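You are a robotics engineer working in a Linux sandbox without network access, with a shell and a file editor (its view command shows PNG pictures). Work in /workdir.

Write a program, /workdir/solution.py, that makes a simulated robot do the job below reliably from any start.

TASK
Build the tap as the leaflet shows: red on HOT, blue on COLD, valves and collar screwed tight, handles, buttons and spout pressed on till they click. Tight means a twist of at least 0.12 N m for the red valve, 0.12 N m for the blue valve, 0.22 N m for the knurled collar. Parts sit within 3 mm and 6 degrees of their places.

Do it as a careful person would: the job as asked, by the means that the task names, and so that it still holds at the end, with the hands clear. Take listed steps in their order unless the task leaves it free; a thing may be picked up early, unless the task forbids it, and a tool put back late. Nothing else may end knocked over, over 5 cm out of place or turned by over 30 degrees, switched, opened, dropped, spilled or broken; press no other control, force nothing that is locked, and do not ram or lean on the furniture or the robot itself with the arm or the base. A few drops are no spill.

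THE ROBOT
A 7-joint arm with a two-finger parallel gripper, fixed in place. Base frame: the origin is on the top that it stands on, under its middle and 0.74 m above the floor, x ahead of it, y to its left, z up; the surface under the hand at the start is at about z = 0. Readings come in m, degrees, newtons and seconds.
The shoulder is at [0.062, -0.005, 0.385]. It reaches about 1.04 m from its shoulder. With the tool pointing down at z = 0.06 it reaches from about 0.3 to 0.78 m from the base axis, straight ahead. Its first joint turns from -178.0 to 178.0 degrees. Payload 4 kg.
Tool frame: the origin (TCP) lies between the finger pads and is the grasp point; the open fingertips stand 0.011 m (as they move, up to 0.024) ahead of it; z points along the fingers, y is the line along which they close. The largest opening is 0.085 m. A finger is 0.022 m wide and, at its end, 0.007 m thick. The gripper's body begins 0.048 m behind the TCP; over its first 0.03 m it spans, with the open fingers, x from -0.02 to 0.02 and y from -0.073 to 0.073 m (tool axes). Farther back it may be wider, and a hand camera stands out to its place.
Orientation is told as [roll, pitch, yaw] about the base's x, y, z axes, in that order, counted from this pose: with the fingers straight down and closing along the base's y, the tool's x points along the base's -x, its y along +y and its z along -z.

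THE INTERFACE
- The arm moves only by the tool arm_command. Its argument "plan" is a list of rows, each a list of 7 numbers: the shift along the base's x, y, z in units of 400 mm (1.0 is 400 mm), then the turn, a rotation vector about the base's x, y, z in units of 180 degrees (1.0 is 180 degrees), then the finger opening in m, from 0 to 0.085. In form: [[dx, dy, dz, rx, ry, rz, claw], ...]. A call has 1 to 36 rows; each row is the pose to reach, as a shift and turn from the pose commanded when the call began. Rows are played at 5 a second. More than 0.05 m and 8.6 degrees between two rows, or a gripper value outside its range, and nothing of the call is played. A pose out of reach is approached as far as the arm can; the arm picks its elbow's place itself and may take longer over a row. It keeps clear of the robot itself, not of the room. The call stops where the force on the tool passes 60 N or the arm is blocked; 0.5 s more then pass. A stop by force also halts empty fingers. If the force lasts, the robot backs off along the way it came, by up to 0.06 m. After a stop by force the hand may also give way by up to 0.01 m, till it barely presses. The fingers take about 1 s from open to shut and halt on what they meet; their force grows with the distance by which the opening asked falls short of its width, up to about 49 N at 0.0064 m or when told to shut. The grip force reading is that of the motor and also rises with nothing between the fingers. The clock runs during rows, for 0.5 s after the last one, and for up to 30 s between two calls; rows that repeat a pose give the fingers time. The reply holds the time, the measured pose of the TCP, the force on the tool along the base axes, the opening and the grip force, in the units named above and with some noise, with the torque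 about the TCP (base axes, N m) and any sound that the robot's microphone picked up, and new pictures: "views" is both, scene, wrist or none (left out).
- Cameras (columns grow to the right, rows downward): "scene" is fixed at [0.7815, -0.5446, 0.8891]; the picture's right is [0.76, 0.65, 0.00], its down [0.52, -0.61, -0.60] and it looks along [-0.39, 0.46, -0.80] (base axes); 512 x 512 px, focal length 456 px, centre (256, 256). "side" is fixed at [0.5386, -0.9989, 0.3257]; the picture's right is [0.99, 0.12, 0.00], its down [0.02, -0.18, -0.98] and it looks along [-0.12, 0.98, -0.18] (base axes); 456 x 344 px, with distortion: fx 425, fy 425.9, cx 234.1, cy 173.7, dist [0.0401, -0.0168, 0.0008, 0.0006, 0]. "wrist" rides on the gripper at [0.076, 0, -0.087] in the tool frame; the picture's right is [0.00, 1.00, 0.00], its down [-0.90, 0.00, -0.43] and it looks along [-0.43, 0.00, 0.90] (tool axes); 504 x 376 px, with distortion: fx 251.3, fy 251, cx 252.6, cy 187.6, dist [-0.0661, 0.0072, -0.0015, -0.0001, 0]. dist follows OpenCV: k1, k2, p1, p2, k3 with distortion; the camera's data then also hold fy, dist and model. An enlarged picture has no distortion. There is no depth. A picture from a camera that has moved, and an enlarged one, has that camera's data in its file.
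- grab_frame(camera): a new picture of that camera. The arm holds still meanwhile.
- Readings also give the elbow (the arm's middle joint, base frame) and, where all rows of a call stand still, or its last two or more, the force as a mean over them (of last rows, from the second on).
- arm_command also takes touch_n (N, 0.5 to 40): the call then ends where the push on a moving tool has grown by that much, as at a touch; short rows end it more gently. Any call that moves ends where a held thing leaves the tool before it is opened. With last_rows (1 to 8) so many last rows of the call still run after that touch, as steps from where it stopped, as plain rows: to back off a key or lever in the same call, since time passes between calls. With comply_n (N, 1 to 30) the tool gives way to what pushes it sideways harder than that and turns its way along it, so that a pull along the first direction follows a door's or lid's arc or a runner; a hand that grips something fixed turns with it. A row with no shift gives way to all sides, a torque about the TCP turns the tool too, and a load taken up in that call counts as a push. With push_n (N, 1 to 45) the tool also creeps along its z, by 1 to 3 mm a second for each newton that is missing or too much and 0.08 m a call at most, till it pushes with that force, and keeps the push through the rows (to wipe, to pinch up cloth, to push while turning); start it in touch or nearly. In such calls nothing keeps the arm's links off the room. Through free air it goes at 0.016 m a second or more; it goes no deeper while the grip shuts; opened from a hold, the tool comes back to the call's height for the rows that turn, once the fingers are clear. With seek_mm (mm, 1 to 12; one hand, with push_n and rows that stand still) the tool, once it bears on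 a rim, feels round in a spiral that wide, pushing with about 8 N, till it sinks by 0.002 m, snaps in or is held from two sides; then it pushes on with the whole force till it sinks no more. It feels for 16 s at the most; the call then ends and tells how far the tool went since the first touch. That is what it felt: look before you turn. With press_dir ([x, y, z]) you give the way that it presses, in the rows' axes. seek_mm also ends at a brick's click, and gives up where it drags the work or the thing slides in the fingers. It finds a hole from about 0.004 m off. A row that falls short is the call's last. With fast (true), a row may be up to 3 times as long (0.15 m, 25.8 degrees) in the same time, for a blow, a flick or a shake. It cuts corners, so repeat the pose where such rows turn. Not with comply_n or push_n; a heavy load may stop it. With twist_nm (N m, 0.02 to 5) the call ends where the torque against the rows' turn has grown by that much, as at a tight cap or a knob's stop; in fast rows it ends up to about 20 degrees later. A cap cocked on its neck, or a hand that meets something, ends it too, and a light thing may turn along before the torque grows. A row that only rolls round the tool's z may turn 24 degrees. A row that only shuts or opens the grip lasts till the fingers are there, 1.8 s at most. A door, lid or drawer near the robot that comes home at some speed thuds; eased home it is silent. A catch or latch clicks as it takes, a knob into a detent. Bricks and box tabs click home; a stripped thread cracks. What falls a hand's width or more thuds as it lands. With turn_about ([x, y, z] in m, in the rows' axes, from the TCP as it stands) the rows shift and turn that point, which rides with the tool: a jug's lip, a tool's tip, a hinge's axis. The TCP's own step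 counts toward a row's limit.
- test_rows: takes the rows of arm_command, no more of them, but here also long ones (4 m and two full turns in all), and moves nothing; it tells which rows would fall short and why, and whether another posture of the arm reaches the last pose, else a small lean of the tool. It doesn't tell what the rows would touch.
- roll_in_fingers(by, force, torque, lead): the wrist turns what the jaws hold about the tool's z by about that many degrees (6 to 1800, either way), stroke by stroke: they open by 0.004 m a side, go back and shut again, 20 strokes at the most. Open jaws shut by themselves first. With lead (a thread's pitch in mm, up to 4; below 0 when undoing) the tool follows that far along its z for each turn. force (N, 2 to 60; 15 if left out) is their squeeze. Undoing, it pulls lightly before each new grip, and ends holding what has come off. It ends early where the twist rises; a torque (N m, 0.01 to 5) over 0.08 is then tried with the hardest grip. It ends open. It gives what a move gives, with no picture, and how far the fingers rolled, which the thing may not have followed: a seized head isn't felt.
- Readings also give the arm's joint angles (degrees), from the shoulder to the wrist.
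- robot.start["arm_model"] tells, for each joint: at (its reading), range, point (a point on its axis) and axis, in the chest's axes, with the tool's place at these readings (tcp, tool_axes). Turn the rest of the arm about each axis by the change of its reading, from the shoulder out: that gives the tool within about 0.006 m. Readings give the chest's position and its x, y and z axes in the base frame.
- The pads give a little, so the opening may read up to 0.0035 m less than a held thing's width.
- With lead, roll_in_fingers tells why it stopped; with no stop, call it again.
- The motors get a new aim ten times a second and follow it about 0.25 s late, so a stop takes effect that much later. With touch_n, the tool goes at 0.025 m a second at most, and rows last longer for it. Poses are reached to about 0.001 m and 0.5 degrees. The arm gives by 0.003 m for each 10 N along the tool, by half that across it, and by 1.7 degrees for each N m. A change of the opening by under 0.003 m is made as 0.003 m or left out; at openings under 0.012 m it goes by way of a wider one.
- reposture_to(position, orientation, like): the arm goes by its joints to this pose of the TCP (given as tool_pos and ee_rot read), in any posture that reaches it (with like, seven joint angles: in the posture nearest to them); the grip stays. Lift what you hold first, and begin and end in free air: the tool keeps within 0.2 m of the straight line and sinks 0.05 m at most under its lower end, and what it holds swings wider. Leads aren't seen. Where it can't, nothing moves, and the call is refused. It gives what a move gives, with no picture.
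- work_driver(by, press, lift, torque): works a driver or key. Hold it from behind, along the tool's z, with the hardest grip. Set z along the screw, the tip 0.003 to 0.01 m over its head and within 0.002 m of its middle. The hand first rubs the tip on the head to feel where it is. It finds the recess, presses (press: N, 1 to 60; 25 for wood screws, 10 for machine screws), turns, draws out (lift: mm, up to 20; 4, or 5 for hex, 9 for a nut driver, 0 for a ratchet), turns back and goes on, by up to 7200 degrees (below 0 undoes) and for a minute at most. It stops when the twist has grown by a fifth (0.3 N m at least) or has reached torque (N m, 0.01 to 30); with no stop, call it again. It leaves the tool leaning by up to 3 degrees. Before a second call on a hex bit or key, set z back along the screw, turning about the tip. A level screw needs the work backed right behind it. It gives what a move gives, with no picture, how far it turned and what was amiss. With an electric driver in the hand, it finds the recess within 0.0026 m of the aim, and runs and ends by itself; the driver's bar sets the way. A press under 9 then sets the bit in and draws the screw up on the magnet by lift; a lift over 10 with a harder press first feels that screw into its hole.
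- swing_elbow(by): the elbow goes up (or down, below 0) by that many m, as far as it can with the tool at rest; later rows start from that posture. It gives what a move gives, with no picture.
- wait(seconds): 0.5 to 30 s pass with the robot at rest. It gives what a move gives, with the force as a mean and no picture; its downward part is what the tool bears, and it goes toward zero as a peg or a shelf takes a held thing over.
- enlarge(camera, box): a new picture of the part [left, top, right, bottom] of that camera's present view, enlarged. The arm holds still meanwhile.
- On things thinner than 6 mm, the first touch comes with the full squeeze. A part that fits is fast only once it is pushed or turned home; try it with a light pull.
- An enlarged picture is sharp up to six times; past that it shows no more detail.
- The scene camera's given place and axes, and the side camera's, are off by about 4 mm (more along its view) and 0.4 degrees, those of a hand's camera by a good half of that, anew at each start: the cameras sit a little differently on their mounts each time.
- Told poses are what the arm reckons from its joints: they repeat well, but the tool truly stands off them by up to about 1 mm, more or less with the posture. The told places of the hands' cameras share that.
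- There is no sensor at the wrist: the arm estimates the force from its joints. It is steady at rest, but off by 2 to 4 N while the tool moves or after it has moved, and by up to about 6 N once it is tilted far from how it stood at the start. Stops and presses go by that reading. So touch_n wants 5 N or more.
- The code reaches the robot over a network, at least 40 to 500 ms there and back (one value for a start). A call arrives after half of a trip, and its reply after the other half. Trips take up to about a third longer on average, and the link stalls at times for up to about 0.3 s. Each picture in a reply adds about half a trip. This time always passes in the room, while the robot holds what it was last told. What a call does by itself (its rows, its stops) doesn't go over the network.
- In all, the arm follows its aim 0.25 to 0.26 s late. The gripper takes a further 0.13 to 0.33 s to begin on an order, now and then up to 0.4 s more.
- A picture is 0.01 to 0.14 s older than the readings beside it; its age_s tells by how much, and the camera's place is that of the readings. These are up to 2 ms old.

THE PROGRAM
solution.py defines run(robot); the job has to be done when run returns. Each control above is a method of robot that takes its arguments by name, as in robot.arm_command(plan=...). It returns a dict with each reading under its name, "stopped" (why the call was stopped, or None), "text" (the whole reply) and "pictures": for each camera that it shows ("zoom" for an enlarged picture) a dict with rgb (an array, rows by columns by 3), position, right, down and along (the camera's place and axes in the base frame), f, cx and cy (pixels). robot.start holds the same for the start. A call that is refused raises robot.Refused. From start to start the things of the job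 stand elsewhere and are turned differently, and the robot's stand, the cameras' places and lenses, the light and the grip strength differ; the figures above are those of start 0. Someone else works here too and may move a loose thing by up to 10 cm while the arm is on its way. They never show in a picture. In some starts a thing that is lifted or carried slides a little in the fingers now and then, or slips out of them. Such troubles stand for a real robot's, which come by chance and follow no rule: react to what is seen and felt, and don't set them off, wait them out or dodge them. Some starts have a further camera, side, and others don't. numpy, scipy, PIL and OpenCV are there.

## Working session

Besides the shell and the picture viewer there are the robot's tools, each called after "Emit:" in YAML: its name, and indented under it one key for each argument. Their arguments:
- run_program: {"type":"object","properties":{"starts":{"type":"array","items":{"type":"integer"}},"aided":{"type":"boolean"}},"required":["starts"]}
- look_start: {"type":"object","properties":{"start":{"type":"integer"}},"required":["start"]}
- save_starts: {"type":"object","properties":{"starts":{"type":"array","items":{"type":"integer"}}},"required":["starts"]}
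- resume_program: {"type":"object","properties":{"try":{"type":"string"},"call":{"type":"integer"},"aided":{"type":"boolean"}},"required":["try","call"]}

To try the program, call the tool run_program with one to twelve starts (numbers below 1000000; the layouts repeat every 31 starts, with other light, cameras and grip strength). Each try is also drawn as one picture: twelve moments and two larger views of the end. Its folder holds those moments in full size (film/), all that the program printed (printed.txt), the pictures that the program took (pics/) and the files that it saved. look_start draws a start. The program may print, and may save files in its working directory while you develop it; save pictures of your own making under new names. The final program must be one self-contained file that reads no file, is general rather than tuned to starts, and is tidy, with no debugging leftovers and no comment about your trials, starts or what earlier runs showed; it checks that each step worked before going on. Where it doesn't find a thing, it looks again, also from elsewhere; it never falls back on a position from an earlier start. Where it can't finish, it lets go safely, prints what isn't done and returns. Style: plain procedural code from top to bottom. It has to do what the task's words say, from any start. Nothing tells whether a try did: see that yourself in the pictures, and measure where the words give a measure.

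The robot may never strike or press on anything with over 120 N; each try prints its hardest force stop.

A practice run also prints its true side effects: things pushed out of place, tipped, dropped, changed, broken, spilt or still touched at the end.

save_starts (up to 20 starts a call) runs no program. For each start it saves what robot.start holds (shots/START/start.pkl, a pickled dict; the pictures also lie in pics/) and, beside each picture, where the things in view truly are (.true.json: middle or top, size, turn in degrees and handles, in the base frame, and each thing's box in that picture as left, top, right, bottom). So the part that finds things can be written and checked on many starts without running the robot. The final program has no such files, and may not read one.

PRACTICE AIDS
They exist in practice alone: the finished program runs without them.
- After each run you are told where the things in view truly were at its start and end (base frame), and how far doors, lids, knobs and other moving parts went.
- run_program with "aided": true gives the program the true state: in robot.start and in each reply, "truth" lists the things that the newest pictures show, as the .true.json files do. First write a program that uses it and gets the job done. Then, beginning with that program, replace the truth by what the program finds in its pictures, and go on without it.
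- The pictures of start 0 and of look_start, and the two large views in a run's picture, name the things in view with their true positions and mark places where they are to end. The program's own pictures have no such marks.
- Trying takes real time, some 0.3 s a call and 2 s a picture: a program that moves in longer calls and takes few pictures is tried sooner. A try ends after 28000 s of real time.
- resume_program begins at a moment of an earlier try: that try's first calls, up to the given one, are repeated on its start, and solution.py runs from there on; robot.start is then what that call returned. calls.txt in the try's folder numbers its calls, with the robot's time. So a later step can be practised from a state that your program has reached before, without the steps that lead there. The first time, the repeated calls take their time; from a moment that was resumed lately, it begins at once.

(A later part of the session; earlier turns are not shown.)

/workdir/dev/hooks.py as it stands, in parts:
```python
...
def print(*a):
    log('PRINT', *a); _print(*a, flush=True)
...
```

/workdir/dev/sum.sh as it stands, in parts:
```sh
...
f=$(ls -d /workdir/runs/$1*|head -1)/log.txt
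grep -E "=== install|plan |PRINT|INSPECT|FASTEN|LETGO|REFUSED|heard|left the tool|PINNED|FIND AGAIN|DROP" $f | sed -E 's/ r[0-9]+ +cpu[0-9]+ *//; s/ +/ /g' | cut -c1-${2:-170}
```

```bash
cd /workdir && awk '/=== install red valve/,/=== end red valve/' runs/050_start28/log.txt | sed -E 's/ r[0-9]+ +cpu[0-9]+ *//; s/ +/ /g' | grep -v "route" | cut -c1-240 | head -150
```

```text
[ 45 c46 ] === install red valve on HOT
[ 45 c46 ] plan red valve on HOT tool (40.1 84.2 27.1 | yaw -31.2 tilt 0.2) camup 0.00 width 0.0188 open 0.0288 J [ 31. 48. 0. 104. -0. 28. -17.] detour
[ 59 c47 ] . arm_c 1 (103.1 100.9 291.8 | yaw -10.9 tilt 0.3) w28.9 F [ 1.8 -0.3 -0.8] J [35 34 1 81 0 65 0] 
[ 62 c48 ] . repos 0 (40.3 85.2 81.3 | yaw -31.2 tilt 0.0) w28.9 F [ 1. -0.4 0.9] J [ 31 48 0 104 0 28 -17] 
[ 62 c49 ] . arm_c 1 (40.1 84.4 81.7 | yaw -31.2 tilt 0.0) w28.9 F [ 1.4 -0.2 0.5] J [ 31 48 0 104 0 28 -17] 
[ 62 c50 ] look [0.1 1.6 0.9] [ 0.1 -0.03 -0.07]
[ 62 c50 ] fit #31 c50 edges 0.82 moved [-0.3 -0.4 0.2] [-0.1 -0.1 -0.3]
[ 62 c50 ] like wrist red valve on HOT 0.82 (38.2 84.8 12.6 | yaw 58.5 tilt 90.0)
[ 63 c51 ] . arm_c 1 (40.8 82.8 57.0 | yaw -31.7 tilt 0.0) w28.9 F [0.5 0.1 1.8] J [ 31 51 0 104 0 25 -17] 
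[ 65 c52 ] . arm_c 6 (40.3 83.1 27.3 | yaw -31.6 tilt 0.0) w28.9 F [ 2.9 -1.7 1.1] J [ 31 55 0 103 0 22 -17] {'touch_n': 12} 
[ 67 c53 ] . arm_c 1 (40.4 83.0 27.3 | yaw -31.7 tilt 0.0) w18.8 F [ 3. -1.6 1.3] J [ 31 55 0 103 0 22 -17] 
[ 68 c54 ] . arm_c 3 (40.3 83.7 82.4 | yaw -31.7 tilt 0.0) w18.8 F [ 1. 0.6 -1.6] J [ 31 48 0 104 0 28 -17] 
[ 71 c55 ] . arm_c 2 (40.6 83.4 122.4 | yaw -31.7 tilt 0.0) w18.8 F [ 2.2 0.6 -1.5] J [ 31 43 0 103 0 34 -17] 
[ 74 c56 ] . repos 0 (91.9 -46.6 123.1 | yaw -54.8 tilt 14.9) w18.8 F [ 1.3 -1. -0.9] J [ 19 45 0 101 -1 19 -27] 
[ 76 c57 ] . repos 0 (101.9 -196.5 144.4 | yaw -80.5 tilt 30.0) w18.8 F [ 1.4 0. -3.5] J [ 8 47 1 98 -8 5 -32] 
[ 77 c58 ] . repos 0 (-26.8 -241.3 103.5 | yaw -99.7 tilt 15.2) w18.8 F [ 1.5 -1. -1.8] J [ -4 49 1 96 -5 20 -44] 
[ 79 c59 ] . repos 0 (-161.2 -253.2 82.9 | yaw -121.5 tilt 0.3) w18.8 F [ 1.4 1. -1.4] J [-16 52 1 93 -2 36 -58] 
[ 80 c60 ] . arm_c 1 (-161.9 -253.7 82.9 | yaw -121.4 tilt 0.2) w18.8 F [ 1.6 1.4 -1.6] J [-16 52 1 93 -2 36 -58] 
[ 80 c60 ] hold before [-2.8 0. 14.7] [ 1. -0.003 -0. ]
[ 80 c61 ] look [1.3 0.5 0.7] [-0.01 -0.09 -0.03]
[ 80 c61 ] fit #32 c61 edges 0.78 moved [-0.8 -0.9 0. ] [ 0. -0.4 -0.1]
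[ 80 c61 ] hold [-2.2 0.9 14.7] [ 1. -0.001 -0.002]
[ 81 c62 ] . arm_c 2 (-160.5 -253.5 42.9 | yaw -121.4 tilt 0.2) w18.8 F [ 0.9 -0.1 -1.3] J [-16 56 1 92 -2 32 -58] 
[ 84 c63 ] . arm_c 10 (-160.6 -253.2 27.4 | yaw -121.4 tilt 0.2) w18.8 F [0.9 0.4 1.1] J [-16 58 1 92 -2 30 -58] {'touch_n': 6} >> stopped in row 10: the force on the tool changed by as much as was asked; the commanded pose now lies on the 
[ 84 c63 ] LETGO red valve on HOT (-160.3 -250.9 12.7 | yaw -31.3 tilt 90.0)
[ 85 c64 ] . arm_c 1 (-160.6 -253.2 27.4 | yaw -121.4 tilt 0.2) w34.8 F [1.3 0.3 0.9] J [-16 58 1 92 -2 30 -58] 
[ 86 c65 ] . arm_c 3 (-161.3 -253.0 82.7 | yaw -121.4 tilt 0.2) w34.8 F [ 1.8 0.2 -2. ] J [-16 51 2 93 -2 36 -58] 
[ 86 c65 ] PIN red valve on HOT [-175. -275. 13.]
[ 88 c66 ] . arm_c 1 (-160.8 -253.1 82.4 | yaw -121.4 tilt 0.6) w85.0 F [ 1.7 -0.1 -0.6] J [-16 52 2 92 -2 36 -58] 
[ 92 c67 ] . repos 0 (-156.8 -308.7 166.7 | yaw -63.9 tilt 0.2) w85.0 F [ 0.3 0.3 -0.6] J [-19 48 0 79 0 53 0] 
[ 92 c68 ] . arm_c 1 (-157.3 -309.6 166.5 | yaw -63.9 tilt 0.2) w85.0 F [ 0.5 0.4 -0.8] J [-19 48 0 79 0 53 0] 
[ 92 c69 ] look [0.6 1.3 0.9] [ 0.02 -0.04 -0.05]
[ 99 c70 ] . repos 0 (-208.7 -291.8 166.6 | yaw -153.6 tilt 0.1) w85.0 F [2. 0. 0.1] J [-22 44 2 88 -2 48 -84] 
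[ 100 c71 ] . arm_c 1 (-208.6 -291.9 166.7 | yaw -153.6 tilt 0.1) w85.0 F [ 2. -0.2 0.3] J [-22 44 2 88 -2 48 -84] 
[ 100 c72 ] look [1.3 0.7 0.5] [ 0.08 -0.06 -0.03]
[ 100 c72 ] fit #34 c69 edges 0.79 moved [-0.2 0.4 -0.2] [ 0.1 -0. 1.8]
[ 100 c72 ] like wrist red valve on HOT 0.79 (-159.6 -251.1 12.7 | yaw -31.1 tilt 90.0)
[ 100 c72 ] fit #36 c69 edges 0.26 moved [-2.4 1. 0.3] [2.7 3.5 2.6]
[ 100 c72 ] like wrist red valve on HOT 0.26 (-177.4 -279.1 11.6 | yaw 146.8 tilt 86.7)
[ 100 c72 ] fit #38 c69 edges 0.18 moved [ 0.4 0.7 -0.9] [0.4 0.6 2.1]
[ 100 c72 ] like wrist red valve on HOT 0.15 (-153.7 -276.8 11.7 | yaw -123.9 tilt 89.4)
[ 100 c72 ] fit #40 c69 edges 0.09 moved [ 1.2 -0.1 0.1] [ 1.1 -0.4 0.3]
[ 100 c72 ] like wrist red valve on HOT 0.09 (-188.7 -269.6 12.5 | yaw 90.4 tilt 89.1)
[ 100 c72 ] fit #42 c69 edges 0.17 moved [ 1.2 1.7 -0.5] [ 1.7 -4.7 1.8]
[ 100 c72 ] like wrist red valve on HOT 0.15 (-184.7 -289.6 0.6 | yaw -19.2 tilt 4.9)
[ 100 c72 ] fit #44 c69 edges 0.79 moved [-0.7 0.4 -1.5] [-0.1 9.5 2.8]
[ 100 c72 ] like wrist red valve on HOT 0.79 (-159.5 -251.1 12.7 | yaw -31.1 tilt 90.0)
[ 100 c72 ] fit #46 c69 edges 0.36 moved [-0.2 -1.9 0.5] [-7.1 -0.6 -2.8]
[ 100 c72 ] like wrist red valve on HOT 0.36 (-159.3 -249.6 14.3 | yaw -30.0 tilt 101.4)
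[ 100 c72 ] fit #48 c69 edges 0.22 moved [-0.3 -0.5 -1. ] [ 0.6 -2.6 -1.6]
[ 100 c72 ] like wrist red valve on HOT 0.22 (-178.3 -279.3 8.6 | yaw 143.5 tilt 89.9)
[ 100 c72 ] fit #50 c69 edges 0.24 moved [ 1.1 -2.7 0. ] [-1.9 1.7 -0.6]
[ 100 c72 ] like wrist red valve on HOT 0.24 (-178.5 -282.9 15.7 | yaw 140.4 tilt 118.7)
[ 100 c72 ] fit #52 c69 edges 0.16 moved [-0.3 1.2 -1.2] [ 0.1 -0.5 -1.6]
[ 100 c72 ] like wrist red valve on HOT 0.16 (-152.4 -239.3 -14.1 | yaw -28.8 tilt 35.9)
[ 100 c72 ] PINNED red valve on HOT (array([-174. , -275.1, 12.7]), '(-159.6 -251.1 12.7 | yaw -31.1 tilt 90.0)') 
[ 100 c72 ] plan red valve on HOT tool (-180.7 -286.1 28.3 | yaw -121.2 tilt 30.0) camup -0.50 width 0.0277 open 0.0437 J [-32. 67. 0. 62. -21. 74. -34.] 
[ 110 c73 ] . arm_c 1 (-209.7 -291.8 166.5 | yaw -153.6 tilt 0.1) w43.5 F [2.2 0.5 0.1] J [-22 44 2 88 -2 48 -84] 
[ 114 c74 ] . repos 0 (-179.7 -285.8 83.1 | yaw -121.1 tilt 29.9) w43.5 F [3.7 0.5 0.5] J [-32 67 0 62 -21 74 -34] 
[ 114 c75 ] . arm_c 1 (-181.0 -286.0 83.5 | yaw -121.1 tilt 29.9) w43.5 F [4.4 0.5 1.1] J [-32 67 0 62 -21 74 -34] 
[ 114 c76 ] look [1.1 0.7 0.4] [ 0.06 -0.04 -0. ]
[ 114 c76 ] match red valve on HOT 0.73 (-159.6 -251.1 12.7 | yaw -31.1 tilt 90.0)
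[ 114 c76 ] fit #53 c76 edges 0.78 moved [-0.2 -0.2 0.1] [-0.3 -0.3 -0. ]
[ 114 c76 ] like wrist red valve on HOT 0.78 (-159.8 -251.1 12.7 | yaw -31.1 tilt 89.7)
[ 115 c77 ] . arm_c 1 (-180.6 -286.3 58.9 | yaw -121.0 tilt 29.8) w43.5 F [ 2.2 -0.1 -0.2] J [-32 69 0 62 -21 72 -34] 
[ 117 c78 ] . arm_c 7 (-180.5 -285.7 29.0 | yaw -121.1 tilt 29.8) w43.5 F [ 2.7 -0.7 -0.1] J [-32 72 0 61 -22 70 -33] {'touch_n': 12} 
[ 119 c79 ] . arm_c 1 (-180.5 -285.7 29.0 | yaw -121.1 tilt 29.7) w27.6 F [ 2.8 -0.5 0. ] J [-32 72 0 61 -22 70 -33] 
[ 120 c80 ] . arm_c 3 (-181.0 -285.3 83.6 | yaw -121.0 tilt 29.7) w27.6 F [ 2.3 -1. -2.5] J [-32 67 0 63 -21 74 -34] 
[ 140 c81 ] . arm_c 2 (-181.0 -285.2 123.5 | yaw -121.1 tilt 29.7) w27.6 F [ 3.5 1. -0.5] J [-32 63 0 63 -21 77 -35] 
[ 152 c82 ] . repos 0 (57.0 -195.6 117.6 | yaw -104.4 tilt 26.7) w27.6 F [ 1.4 -1.2 -1.1] J [ -8 55 0 83 -40 42 -24] 
[ 154 c83 ] . repos 0 (138.5 -68.0 126.6 | yaw -100.6 tilt 27.4) w27.6 F [ 2.7 0.4 -2.2] J [ 14 47 -2 102 -56 7 -16] 
[ 157 c84 ] . repos 0 (61.5 14.9 162.8 | yaw -96.6 tilt 35.3) w27.6 F [ 3.4 0.1 -3.2] J [ 40 39 1 122 -78 -26 -3] 
[ 159 c85 ] . repos 0 (-93.5 16.8 280.7 | yaw -75.3 tilt 60.0) w27.6 F [ 1.5 0.5 -3.1] J [ 63 31 1 142 -98 -60 9] 
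[ 161 c86 ] . arm_c 4 (-94.2 15.5 139.3 | yaw -75.4 tilt 60.0) w27.6 F [ 1.3 -0.6 -3.3] J [ 63 61 1 140 -81 -61 -24] 
[ 161 c87 ] look [1.5 1.6 0.3] [ 0.05 -0.11 -0.03]
[ 161 c87 ] hold before [-27. 0. 34.1] [ 0.866 0.001 -0.499]
[ 161 c88 ] look [1.6 1.5 0.1] [ 0.05 -0.07 -0.03]
[ 161 c88 ] fit #55 c88 edges 0.78 moved [-1.5 -0.6 -0.1] [ 0.4 -0.6 0. ]
[ 161 c88 ] hold [-27.6 1. 33.4] [ 0.864 0.012 -0.503]
[ 161 c88 ] fit #56 c87 edges 0.74 moved [ 2. -2.9 0. ] [0. 0. 0.]
[ 162 c89 ] . arm_c 1 (-92.8 11.5 141.3 | yaw -74.3 tilt 59.9) w27.6 F [ 1.5 -0.1 -2.5] J [ 62 61 1 140 -80 -60 -23] 
[ 162 c90 ] look [0.8 1.4 0.4] [ 0.02 -0.08 -0.05]
[ 162 c90 ] hold before [-27.6 1. 33.4] [ 0.864 0.012 -0.503]
[ 162 c91 ] look [0.8 1.3 0.5] [ 0.03 -0.07 -0.04]
[ 162 c91 ] fit #58 c91 edges 0.80 moved [0.5 0.5 0.1] [-0.1 0.1 0. ]
[ 162 c91 ] hold [-27.4 0.4 33.5] [ 0.864 0.01 -0.503]
[ 162 c91 ] fit #59 c90 edges 0.71 moved [ 2. -2.9 0. ] [0. 0. 0.]
[ 164 c92 ] . arm_c 1 (-94.0 11.3 113.8 | yaw -74.1 tilt 59.9) w27.6 F [ 2. 0.2 -1.8] J [ 62 66 1 138 -78 -61 -27] 
[ 166 c93 ] . arm_c 11 (-93.1 12.3 99.3 | yaw -74.2 tilt 60.0) w27.6 F [ 1.8 -0.6 -1.2] J [ 63 69 1 137 -78 -61 -29] {'touch_n': 10} >> stopped in row 11: the force on the tool changed by as much as was asked; the commanded pose now lies on
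[ 172 c94 ] . arm_c 12 (-93.1 12.5 99.1 | yaw -74.8 tilt 60.8) w27.6 F [ 2.3 -0.4 -1.5] J [ 64 69 2 136 -79 -61 -29] {'push_n': 12, 'press_dir': [0, 0, -1], 'seek_mm': 4} >> the tool went since the first touch: [-0.0001, 0.0002, -0.0002] | 
[ 174 c95 ] . arm_c 3 (-93.8 11.4 139.9 | yaw -74.3 tilt 59.7) w27.6 F [ 2.3 0.9 -3.8] J [ 63 61 2 140 -80 -59 -23] 
[ 174 c95 ] PRINT red valve on HOT: it does not go on
[ 174 c96 ] . arm_c 1 (-93.0 14.5 140.6 | yaw -74.4 tilt 59.7) w27.6 F [ 1.6 0.2 -2.7] J [ 64 61 2 140 -81 -59 -23] 
[ 174 c97 ] look [ 1. 1.5 -0.7] [ 0.09 -0.09 0.01]
[ 174 c97 ] hold before [-27.4 0.4 33.5] [ 0.864 0.01 -0.503]
[ 174 c98 ] look [ 1.1 1.5 -0.8] [ 0.09 -0.09 0.01]
[ 174 c98 ] fit #61 c98 edges 0.81 moved [-0.5 0.1 0.4] [ 3.7 5.4 -1.1]
[ 174 c98 ] hold [-28.8 0.3 30. ] [ 0.916 0.019 -0.401]
[ 174 c98 ] fit #62 c97 edges 0.74 moved [ 2. -2.9 0. ] [0. 0. 0.]
[ 174 c98 ] PRINT red valve on HOT: it sits differently in the fingers
[ 185 c99 ] . arm_c 4 (-93.5 14.8 281.5 | yaw -74.4 tilt 59.5) w27.6 F [ 1.1 -0.1 -3.2] J [ 64 30 2 141 -98 -59 11] 
[ 187 c100] . repos 0 (-66.5 -21.3 239.9 | yaw -121.6 tilt 67.4) w27.6 F [0.4 1.9 0.5] J [ 52 51 1 108 -123 -77 15] 
[ 190 c101] . repos 0 (-75.6 8.0 138.4 | yaw -146.8 tilt 66.2) w27.6 F [0. 0.9 1.3] J [ 40 71 -2 74 -147 -96 19] 
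[ 190 c102] . arm_c 1 (-76.3 7.3 138.2 | yaw -146.8 tilt 66.2) w27.6 F [0. 1.3 1.5] J [ 40 71 -2 74 -147 -96 19] 
[ 190 c103] look [1.2 0.5 0.7] [ 0.03 -0.08 -0.01]
[ 190 c103] hold before [-28.8 0.3 30. ] [ 0.916 0.019 -0.401]
[ 190 c104] look [1.3 0.6 0.6] [ 0.03 -0.09 -0.01]
[ 190 c104] fit #64 c104 edges 0.83 moved [-0.6 -1.3 -0.3] [ 0.2 -0. -0.3]
[ 190 c104] hold [-28.5 0.5 31.3] [ 0.917 0.019 -0.398]
[ 190 c104] fit #65 c103 edges 0.60 moved [-2. -3.2 0. ] [0. 0. 0.]
[ 192 c105] . arm_c 1 (-77.6 7.2 112.3 | yaw -146.2 tilt 66.7) w27.6 F [0. 0.9 2.5] J [ 40 74 -2 73 -147 -95 18] 
[ 195 c106] . arm_c 11 (-77.2 7.4 97.4 | yaw -146.2 tilt 66.8) w27.6 F [-0.1 1.5 3.9] J [ 40 76 -2 72 -147 -94 18] {'touch_n': 10} >> stopped in row 11: the force on the tool changed by as much as was asked; the commanded pose now lies on t
[ 201 c107] . arm_c 12 (-77.4 7.6 97.1 | yaw -145.2 tilt 67.2) w27.6 F [-0.7 0.8 3.6] J [ 40 76 -2 72 -146 -94 17] {'push_n': 12, 'press_dir': [0, 0, -1], 'seek_mm': 4} >> the tool went since the first touch: [-0.0004, 0.0, -0.0003] | stopp
[ 203 c108] . arm_c 3 (-78.4 6.5 138.5 | yaw -146.1 tilt 66.5) w27.6 F [0.2 1.4 0. ] J [ 39 71 -3 75 -146 -96 18] 
[ 203 c108] PRINT red valve on HOT: it does not go on
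[ 208 c109] . repos 0 (-57.0 -148.1 132.5 | yaw -169.0 tilt 54.5) w27.6 F [0.4 0.8 0.2] J [ 26 63 -3 85 -128 -74 6] 
[ 210 c110] . repos 0 (-51.9 -259.6 145.9 | yaw -169.7 tilt 46.6) w27.6 F [ 0.3 0.3 -1.4] J [ 15 55 -1 94 -110 -51 -6] 
[ 212 c111] . repos 0 (-69.5 -306.4 161.1 | yaw -164.5 tilt 39.1) w27.6 F [ 1.3 1.4 -1.7] J [ 3 46 0 104 -93 -28 -18] 
[ 215 c112] . repos 0 (-69.1 -340.2 115.6 | yaw -158.3 tilt 29.1) w27.6 F [ 3.1 -0.8 -2.4] J [-16 50 -1 99 -65 5 -36] 
[ 217 c113] . repos 0 (-184.0 -277.6 85.6 | yaw -164.5 tilt 23.1) w27.6 F [ 3.3 0.1 -0.9] J [-33 54 0 94 -39 39 -54] 
[ 218 c114] . arm_c 1 (-185.1 -279.1 85.6 | yaw -164.5 tilt 23.1) w27.6 F [ 3.3 -0.1 -0.8] J [-33 54 0 94 -39 39 -54] 
[ 218 c114] hold before [-28.5 0.5 31.3] [ 0.917 0.019 -0.398]
[ 218 c115] look [ 1. -0.1 0.2] [-0. -0.03 0. ]
[ 218 c115] fit #66 c115 edges 0.64 moved [-0.3 -0.5 0.5] [ 3.7 -1.5 -0.5]
[ 218 c115] hold [-28.9 0.2 28.8] [ 0.942 0.03 -0.334]
[ 219 c116] . arm_c 1 (-183.6 -278.3 45.4 | yaw -163.9 tilt 19.4) w27.6 F [ 1.7 0. -2.2] J [-30 57 1 94 -39 34 -54] 
[ 222 c117] . arm_c 10 (-183.1 -277.7 31.2 | yaw -163.9 tilt 19.4) w27.6 F [ 0.9 0.1 -0.4] J [-31 59 1 93 -40 32 -53] {'touch_n': 6} >> stopped in row 10: the force on the tool changed by as much as was asked; the commanded pose now lies on
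[ 222 c117] LETGO red valve on HOT (-147.6 -268.3 13.6 | yaw -76.3 tilt 89.9)
[ 223 c118] . arm_c 1 (-183.1 -277.7 31.2 | yaw -163.9 tilt 19.4) w44.1 F [ 1.3 0.1 -0.7] J [-31 59 1 93 -40 32 -53] 
[ 224 c119] . arm_c 3 (-182.6 -277.6 86.1 | yaw -164.0 tilt 19.4) w44.1 F [ 2.2 0.8 -1.5] J [-29 53 4 94 -38 38 -57] 
[ 224 c119] PIN red valve on HOT [-175. -275. 14.]
[ 225 c120] . arm_c 1 (-182.9 -277.7 86.3 | yaw -164.0 tilt 19.4) w85.0 F [ 2.3 0.7 -1.2] J [-29 52 4 94 -38 38 -57] 
[ 229 c121] . repos 0 (-174.6 -272.4 172.7 | yaw -63.8 tilt 15.0) w85.0 F [ 2.7 0.9 -0.4] J [-19 37 0 106 1 22 -1] 
[ 230 c122] . arm_c 1 (-175.4 -273.3 172.6 | yaw -63.8 tilt 15.0) w85.0 F [ 2.9 1.5 -0.3] J [-19 37 -1 106 1 22 -1] 
[ 230 c123] look [0.4 1.4 0.9] [ 0.05 -0.08 -0.01]
[ 238 c124] . repos 0 (-211.9 -271.9 167.3 | yaw 176.1 tilt 0.3) w85.0 F [2. 2.5 0.3] J [ -21 42 2 93 -2 45 -115] 
[ 239 c125] . arm_c 1 (-212.8 -272.8 167.4 | yaw 176.1 tilt 0.3) w85.0 F [1.4 2.3 0.4] J [ -21 42 2 93 -2 45 -114] 
[ 239 c126] look [1.1 0.2 0.4] [ 0.07 -0.01 -0.05]
[ 239 c126] fit #68 c123 edges 0.75 moved [-0.3 0.1 0.7] [-6.3 3.3 -0.6]
[ 239 c126] like wrist red valve on HOT 0.75 (-144.8 -266.7 10.1 | yaw -75.6 tilt 82.8)
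[ 239 c126] fit #70 c123 edges 0.20 moved [ 1.1 -0.1 -1.2] [3.8 2.2 0. ]
[ 239 c126] like wrist red valve on HOT 0.20 (-176.1 -276.7 10.5 | yaw 111.2 tilt 87.5)
[ 239 c126] fit #72 c123 edges 0.09 moved [ 4.5 0.9 -0.2] [-0.8 -1. -0.8]
[ 239 c126] like wrist red valve on HOT 0.09 (-146.3 -261.5 12.2 | yaw -30.8 tilt 88.9)
[ 239 c126] fit #74 c123 edges 0.16 moved [ 0. -0.8 -0.7] [ 1.2 0.3 -0.8]
[ 239 c126] like wrist red valve on HOT 0.16 (-169.3 -273.6 0.2 | yaw -51.8 tilt 1.2)
[ 239 c126] fit #76 c123 edges 0.10 moved [-0.3 0.4 -0.2] [-1.1 0.3 -0.6]
[ 239 c126] like wrist red valve on HOT 0.10 (-173.9 -287.1 13.3 | yaw 146.4 tilt 91.1)
[ 239 c126] fit #78 c123 edges 0.76 moved [-0.3 0.1 1.6] [-0.4 -0.5 0.2]
[ 239 c126] like wrist red valve on HOT 0.76 (-144.8 -266.7 10.1 | yaw -75.6 tilt 82.6)
```

```bash
cd /workdir && cat src/e_look.py | sed -n 1,140p; cat dev/mon.py; grep -n "camera " runs/050_start28/log.txt | cut -c1-250; grep -n "KNOWN" runs/050_start28/log.txt | cut -c1-200 | head -5
```

```text
# ---------------------------------------------------------------- finding

LIKE_ENOUGH = 0.45


def new_camera(name, picture):
    pose = camera_pose(picture)
    return SimpleNamespace(
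        mount=inverse(now.tool) @ pose if name == 'wrist' else pose, fix=np.eye(4), grey=common_colour(picture['rgb']),
        lens=np.array([[picture['f'], 0, picture['cx']], [0, picture['f'], picture['cy']], [0, 0, 1]]),
        distortion=np.array(picture.get('dist', np.zeros(5))), size=np.array(picture['rgb'].shape[1::-1], float))


def look(name, point=None, window=0.0):
    """A new view through a camera: all of it, or a window of that height round a point."""
    camera = now.cameras[name]
    middle = half = camera.size / 2
    if point is not None:
        pose = (now.tool if name == 'wrist' else np.eye(4)) @ camera.mount @ camera.fix
        local = np.maximum(carry(inverse(pose), point), (-1, -1, 0.02))
        half = half * np.clip(window * camera.lens[0, 0] * norm(local) / local[2] ** 2 / camera.size[1], 1 / 6, 1)
        middle = cv2.projectPoints(local, np.zeros(3), np.zeros(3), camera.lens, camera.distortion)[0].ravel()
        middle = np.clip(middle, half, camera.size - half)
    box = np.clip([middle - half, middle + half], 0, camera.size).ravel()
    picture = now.robot.enlarge(camera=name, box=box.tolist())['pictures']['zoom']
    boxes = arm_boxes(now.joints, now.width)[:9 if name == 'wrist' else None] / MM
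    arm = placed(joined(*[block(*box.T, PLAIN) for box in boxes]), now.tool)
    view = new_view(picture, camera_pose(picture) @ camera.fix, camera.grey, arm)
    view.camera = name
    hide(view, arm, 2)
    return view


def other_meshes(*left_out):
    meshes = [placed(thing.rough, thing.pose) for thing in known_things(*left_out)]
    if now.held and all(now.held is not thing for thing in left_out):
        meshes.append(placed(now.held.rough, now.tool @ now.hold))
    return meshes


def on_table(points):
    if now.tap.pose is None:
        return norm(points) < 1.1
    return (abs(carry(inverse(now.tap.pose), points)[:, :2]) < (0.65, 0.42)).all(1)


def likeness(views, thing, pose, play, start, axes=np.eye(4)):
    """Fit a thing near that pose. Returns how like the pictures it is, from 0 to 1, and the fitted pose."""
    others = other_meshes(thing)
    pose, edges = fit(views, thing.mesh, pose, play, start, axes, others)
    return min(edges, colour_match(views[0], placed(thing.mesh, pose), others) + 0.15), pose


def examine(views, thing, poses, reach):
    """The best fit for a thing that rests within reach of one of these poses, and its likeness."""
    pose = best_match(views, thing, poses, thing.step / 2, reach)[1]
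    poses = [turn_about(centre_of(thing, pose), Z, yaw) @ pose for yaw in (0, -3, 3, -6, 6)]
    pose = best_match(views, thing, poses, thing.step / 3, 2 * thing.step)[1]
    tip = {'valve': 5, 'spout': 2, 'tap': 0.1, 'leaflet': 0.1}.get(thing.kind, 1.5)
    return likeness(views, thing, pose, [4 * MM, 4 * MM, 1.5 * MM, tip, tip, 4], thing.step)


def moved_to(place, rests):
    return [shift(*place[:2], 0) @ rest for rest in rests]


def close_looks(view, thing, rests):
    """Close views of the likeliest places for a thing in a wide view, each with the poses to try there."""
    if thing.kind == 'leaflet':
        places = carry(now.tap.pose, [(x, y, 0) for x in (-0.2, 0, 0.2) for y in (0.2, 0.4)])
    else:
        places = blobs(view, thing.paint, centre_of(thing, rests[0])[2], thing.step, 0.8 * thing.reach, on_table)
    matches = best_first(best_match([view], thing, moved_to(place, rests), thing.step, thing.reach)
                         for place in places[:40])
    tried = [centre_of(other) for other in known_things() if other.size < 0.1]
    for score, pose in matches[:6]:
        centre = centre_of(thing, pose)
        if score > 0.2 and all(norm(centre - place) > 0.012 for place in tried):
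            tried.append(centre)
            yield look(view.camera, centre, thing.size + 0.025), moved_to(centre, rests) if thing.size < 0.1 else [pose]


def without_known(view, spared=()):
    for mesh in other_meshes():
        hide(view, mesh, 1, spared)
    return view


def find_in(camera, wanted):
    """Look for things in a camera's whole view, and make sure of each in a close view."""
    view = without_known(look(camera))
    for thing in wanted:
        facing = turn(Z, heading(now.tap.pose[:, 0]) if thing.kind == 'leaflet' else 0)
        for close, poses in close_looks(view, thing, [facing @ rest for rest in thing.rests]):
            score, pose = examine([close], thing, poses, 4 * thing.step)
            if score > LIKE_ENOUGH:
                thing.pose = pose
                hide(view, placed(thing.rough, pose), 1)
                break


def view_from_above(point, distance, earlier=()):
    """Take the wrist camera to where it has a free view down on a point, and another one than it had earlier.

    Returns whether it got there.
    """
    mount, points, poses, costs = now.cameras['wrist'].mount, obstacles(), [], []
    for side, tilt in itertools.product(range(-180, 180, 30), (0, 15, 30, 45, 60)):
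        tool = hand_pose(point, heading(point - SHOULDER) + side, tilt) @ shift(-carry(mount, distance * Z))
        seen = carry(inverse(tool @ mount), points)
        blocked = ((norm(seen[:, :2]) < 0.02) & (seen[:, 2] < distance - 0.03)).any()
        alike = any(angle_between((tool @ mount)[:3, 2], point - view.pose[:3, 3]) < 32 for view in earlier)
        poses.append(tool)
        costs.append(abs(side) / 90 + 4 * blocked + 8 * alike)
    try:
        go_to_any(poses, costs)
    except Mishap as mishap:
        print(f'looking: {mishap}')
        return False
    return True


def lookouts(hint=None):
    """Move the arm over more and more of the table, and name the cameras to look through meanwhile."""
    yield 'scene'
    places = [(carry(now.tap.pose, (x, y, 0)), 0.42) for y in (0.12, -0.2) for x in (0, -0.33, 0.33)]
    if hint is not None:
        places = sorted(places + [(hint * (1, 1, 0), 0.34)], key=lambda place: norm(place[0] - hint))
    for index, (place, distance) in enumerate(places):
        if view_from_above(place, distance):
            yield from ('wrist', 'scene') if index % 2 == 0 else ('wrist',)


def find(wanted):
    for camera in lookouts():
        find_in(camera, [thing for thing in wanted if thing.pose is None])
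        if all(thing.pose is not None for thing in wanted):
            break
import sys,glob
from PIL import Image
import numpy as np
sys.path.insert(0,'/workdir/dev')
run=glob.glob('/workdir/runs/'+sys.argv[1]+'*')[0]
ids=[]
for a in sys.argv[3:]:
    if '-' in a: x,y=a.split('-'); ids+=range(int(x),int(y)+1)
    else: ids.append(int(a))
ims=[np.array(Image.open(f'{run}/fit_{i:03d}.jpg')) for i in ids]
cols=int(sys.argv[2]); h=max(i.shape[0] for i in ims); w=max(i.shape[1] for i in ims); rows=(len(ims)+cols-1)//cols
M=np.zeros((rows*h,cols*w,3),np.uint8)
for k,i in enumerate(ims): M[(k//cols)*h:(k//cols)*h+i.shape[0],(k%cols)*w:(k%cols)*w+i.shape[1]]=i
Image.fromarray(M).save('/tmp/a.png')
35:[  31 c26  r26   cpu5  ]   camera wrist [-0.8465 -2.4454  5.0242] [-0.0659  0.181  -0.2382] tap [ 0.4868  0.1488 -0.0007] 44.95186505433371 [-0.0014 -0.0012  1.    ]
37:[  31 c28  r28   cpu6  ]   camera scene [-1.2287  1.6646 10.7951] [ 0.3212 -0.2515 -0.5255] tap [ 0.4868  0.1488 -0.0007] 44.95186505433371 [-0.0014 -0.0012  1.    ]
74:[  45 c46  r47   cpu13 ]   KNOWN tap (array([0.4868, 0.1488, 0.0403]), 45.0, '(0.0 0.0 -0.0 | yaw -0.0 tilt 0.0)')
75:[  45 c46  r47   cpu13 ]   KNOWN leaflet (array([0.3884, 0.4248, 0.1303]), 57.5, '(125.2 264.8 -0.4 | yaw 12.6 tilt 0.1)')
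76:[  45 c46  r47   cpu13 ]   KNOWN rack (array([ 0.4564, -0.0583,  0.0078]), 44.8, '(-167.8 -125.0 0.7 | yaw -0.1 tilt 0.2)')
77:[  45 c46  r47   cpu13 ]   KNOWN holder (array([0.2715, 0.0077, 0.016 ]), 45.3, '(-252.1 52.2 1.1 | yaw 0.4 tilt 0.1)')
78:[  45 c46  r47   cpu13 ]   KNOWN red valve on HOT (array([0.4799, 0.2427, 0.0118]), 103.8, '(37.5 85.8 12.4 | yaw 58.8 tilt 90.1)')
```

```bash
cd /workdir && python - <<'E'
from PIL import Image
ims=[Image.open('runs/050_start28/fit_%03d.jpg'%i) for i in (55,56,58,59,64,65)]
print([i.size for i in ims])
W=620
out=Image.new('RGB',(W*3,W*2))
for k,i in enumerate(ims):
    i=i.resize((W,int(W*i.size[1]/i.size[0])))
    out.paste(i,((k//2)*W,(k%2)*W))
out.save('/tmp/m.png')
E
```

```text
[(504, 376), (504, 376), (504, 376), (504, 376), (504, 376), (504, 376)]
```

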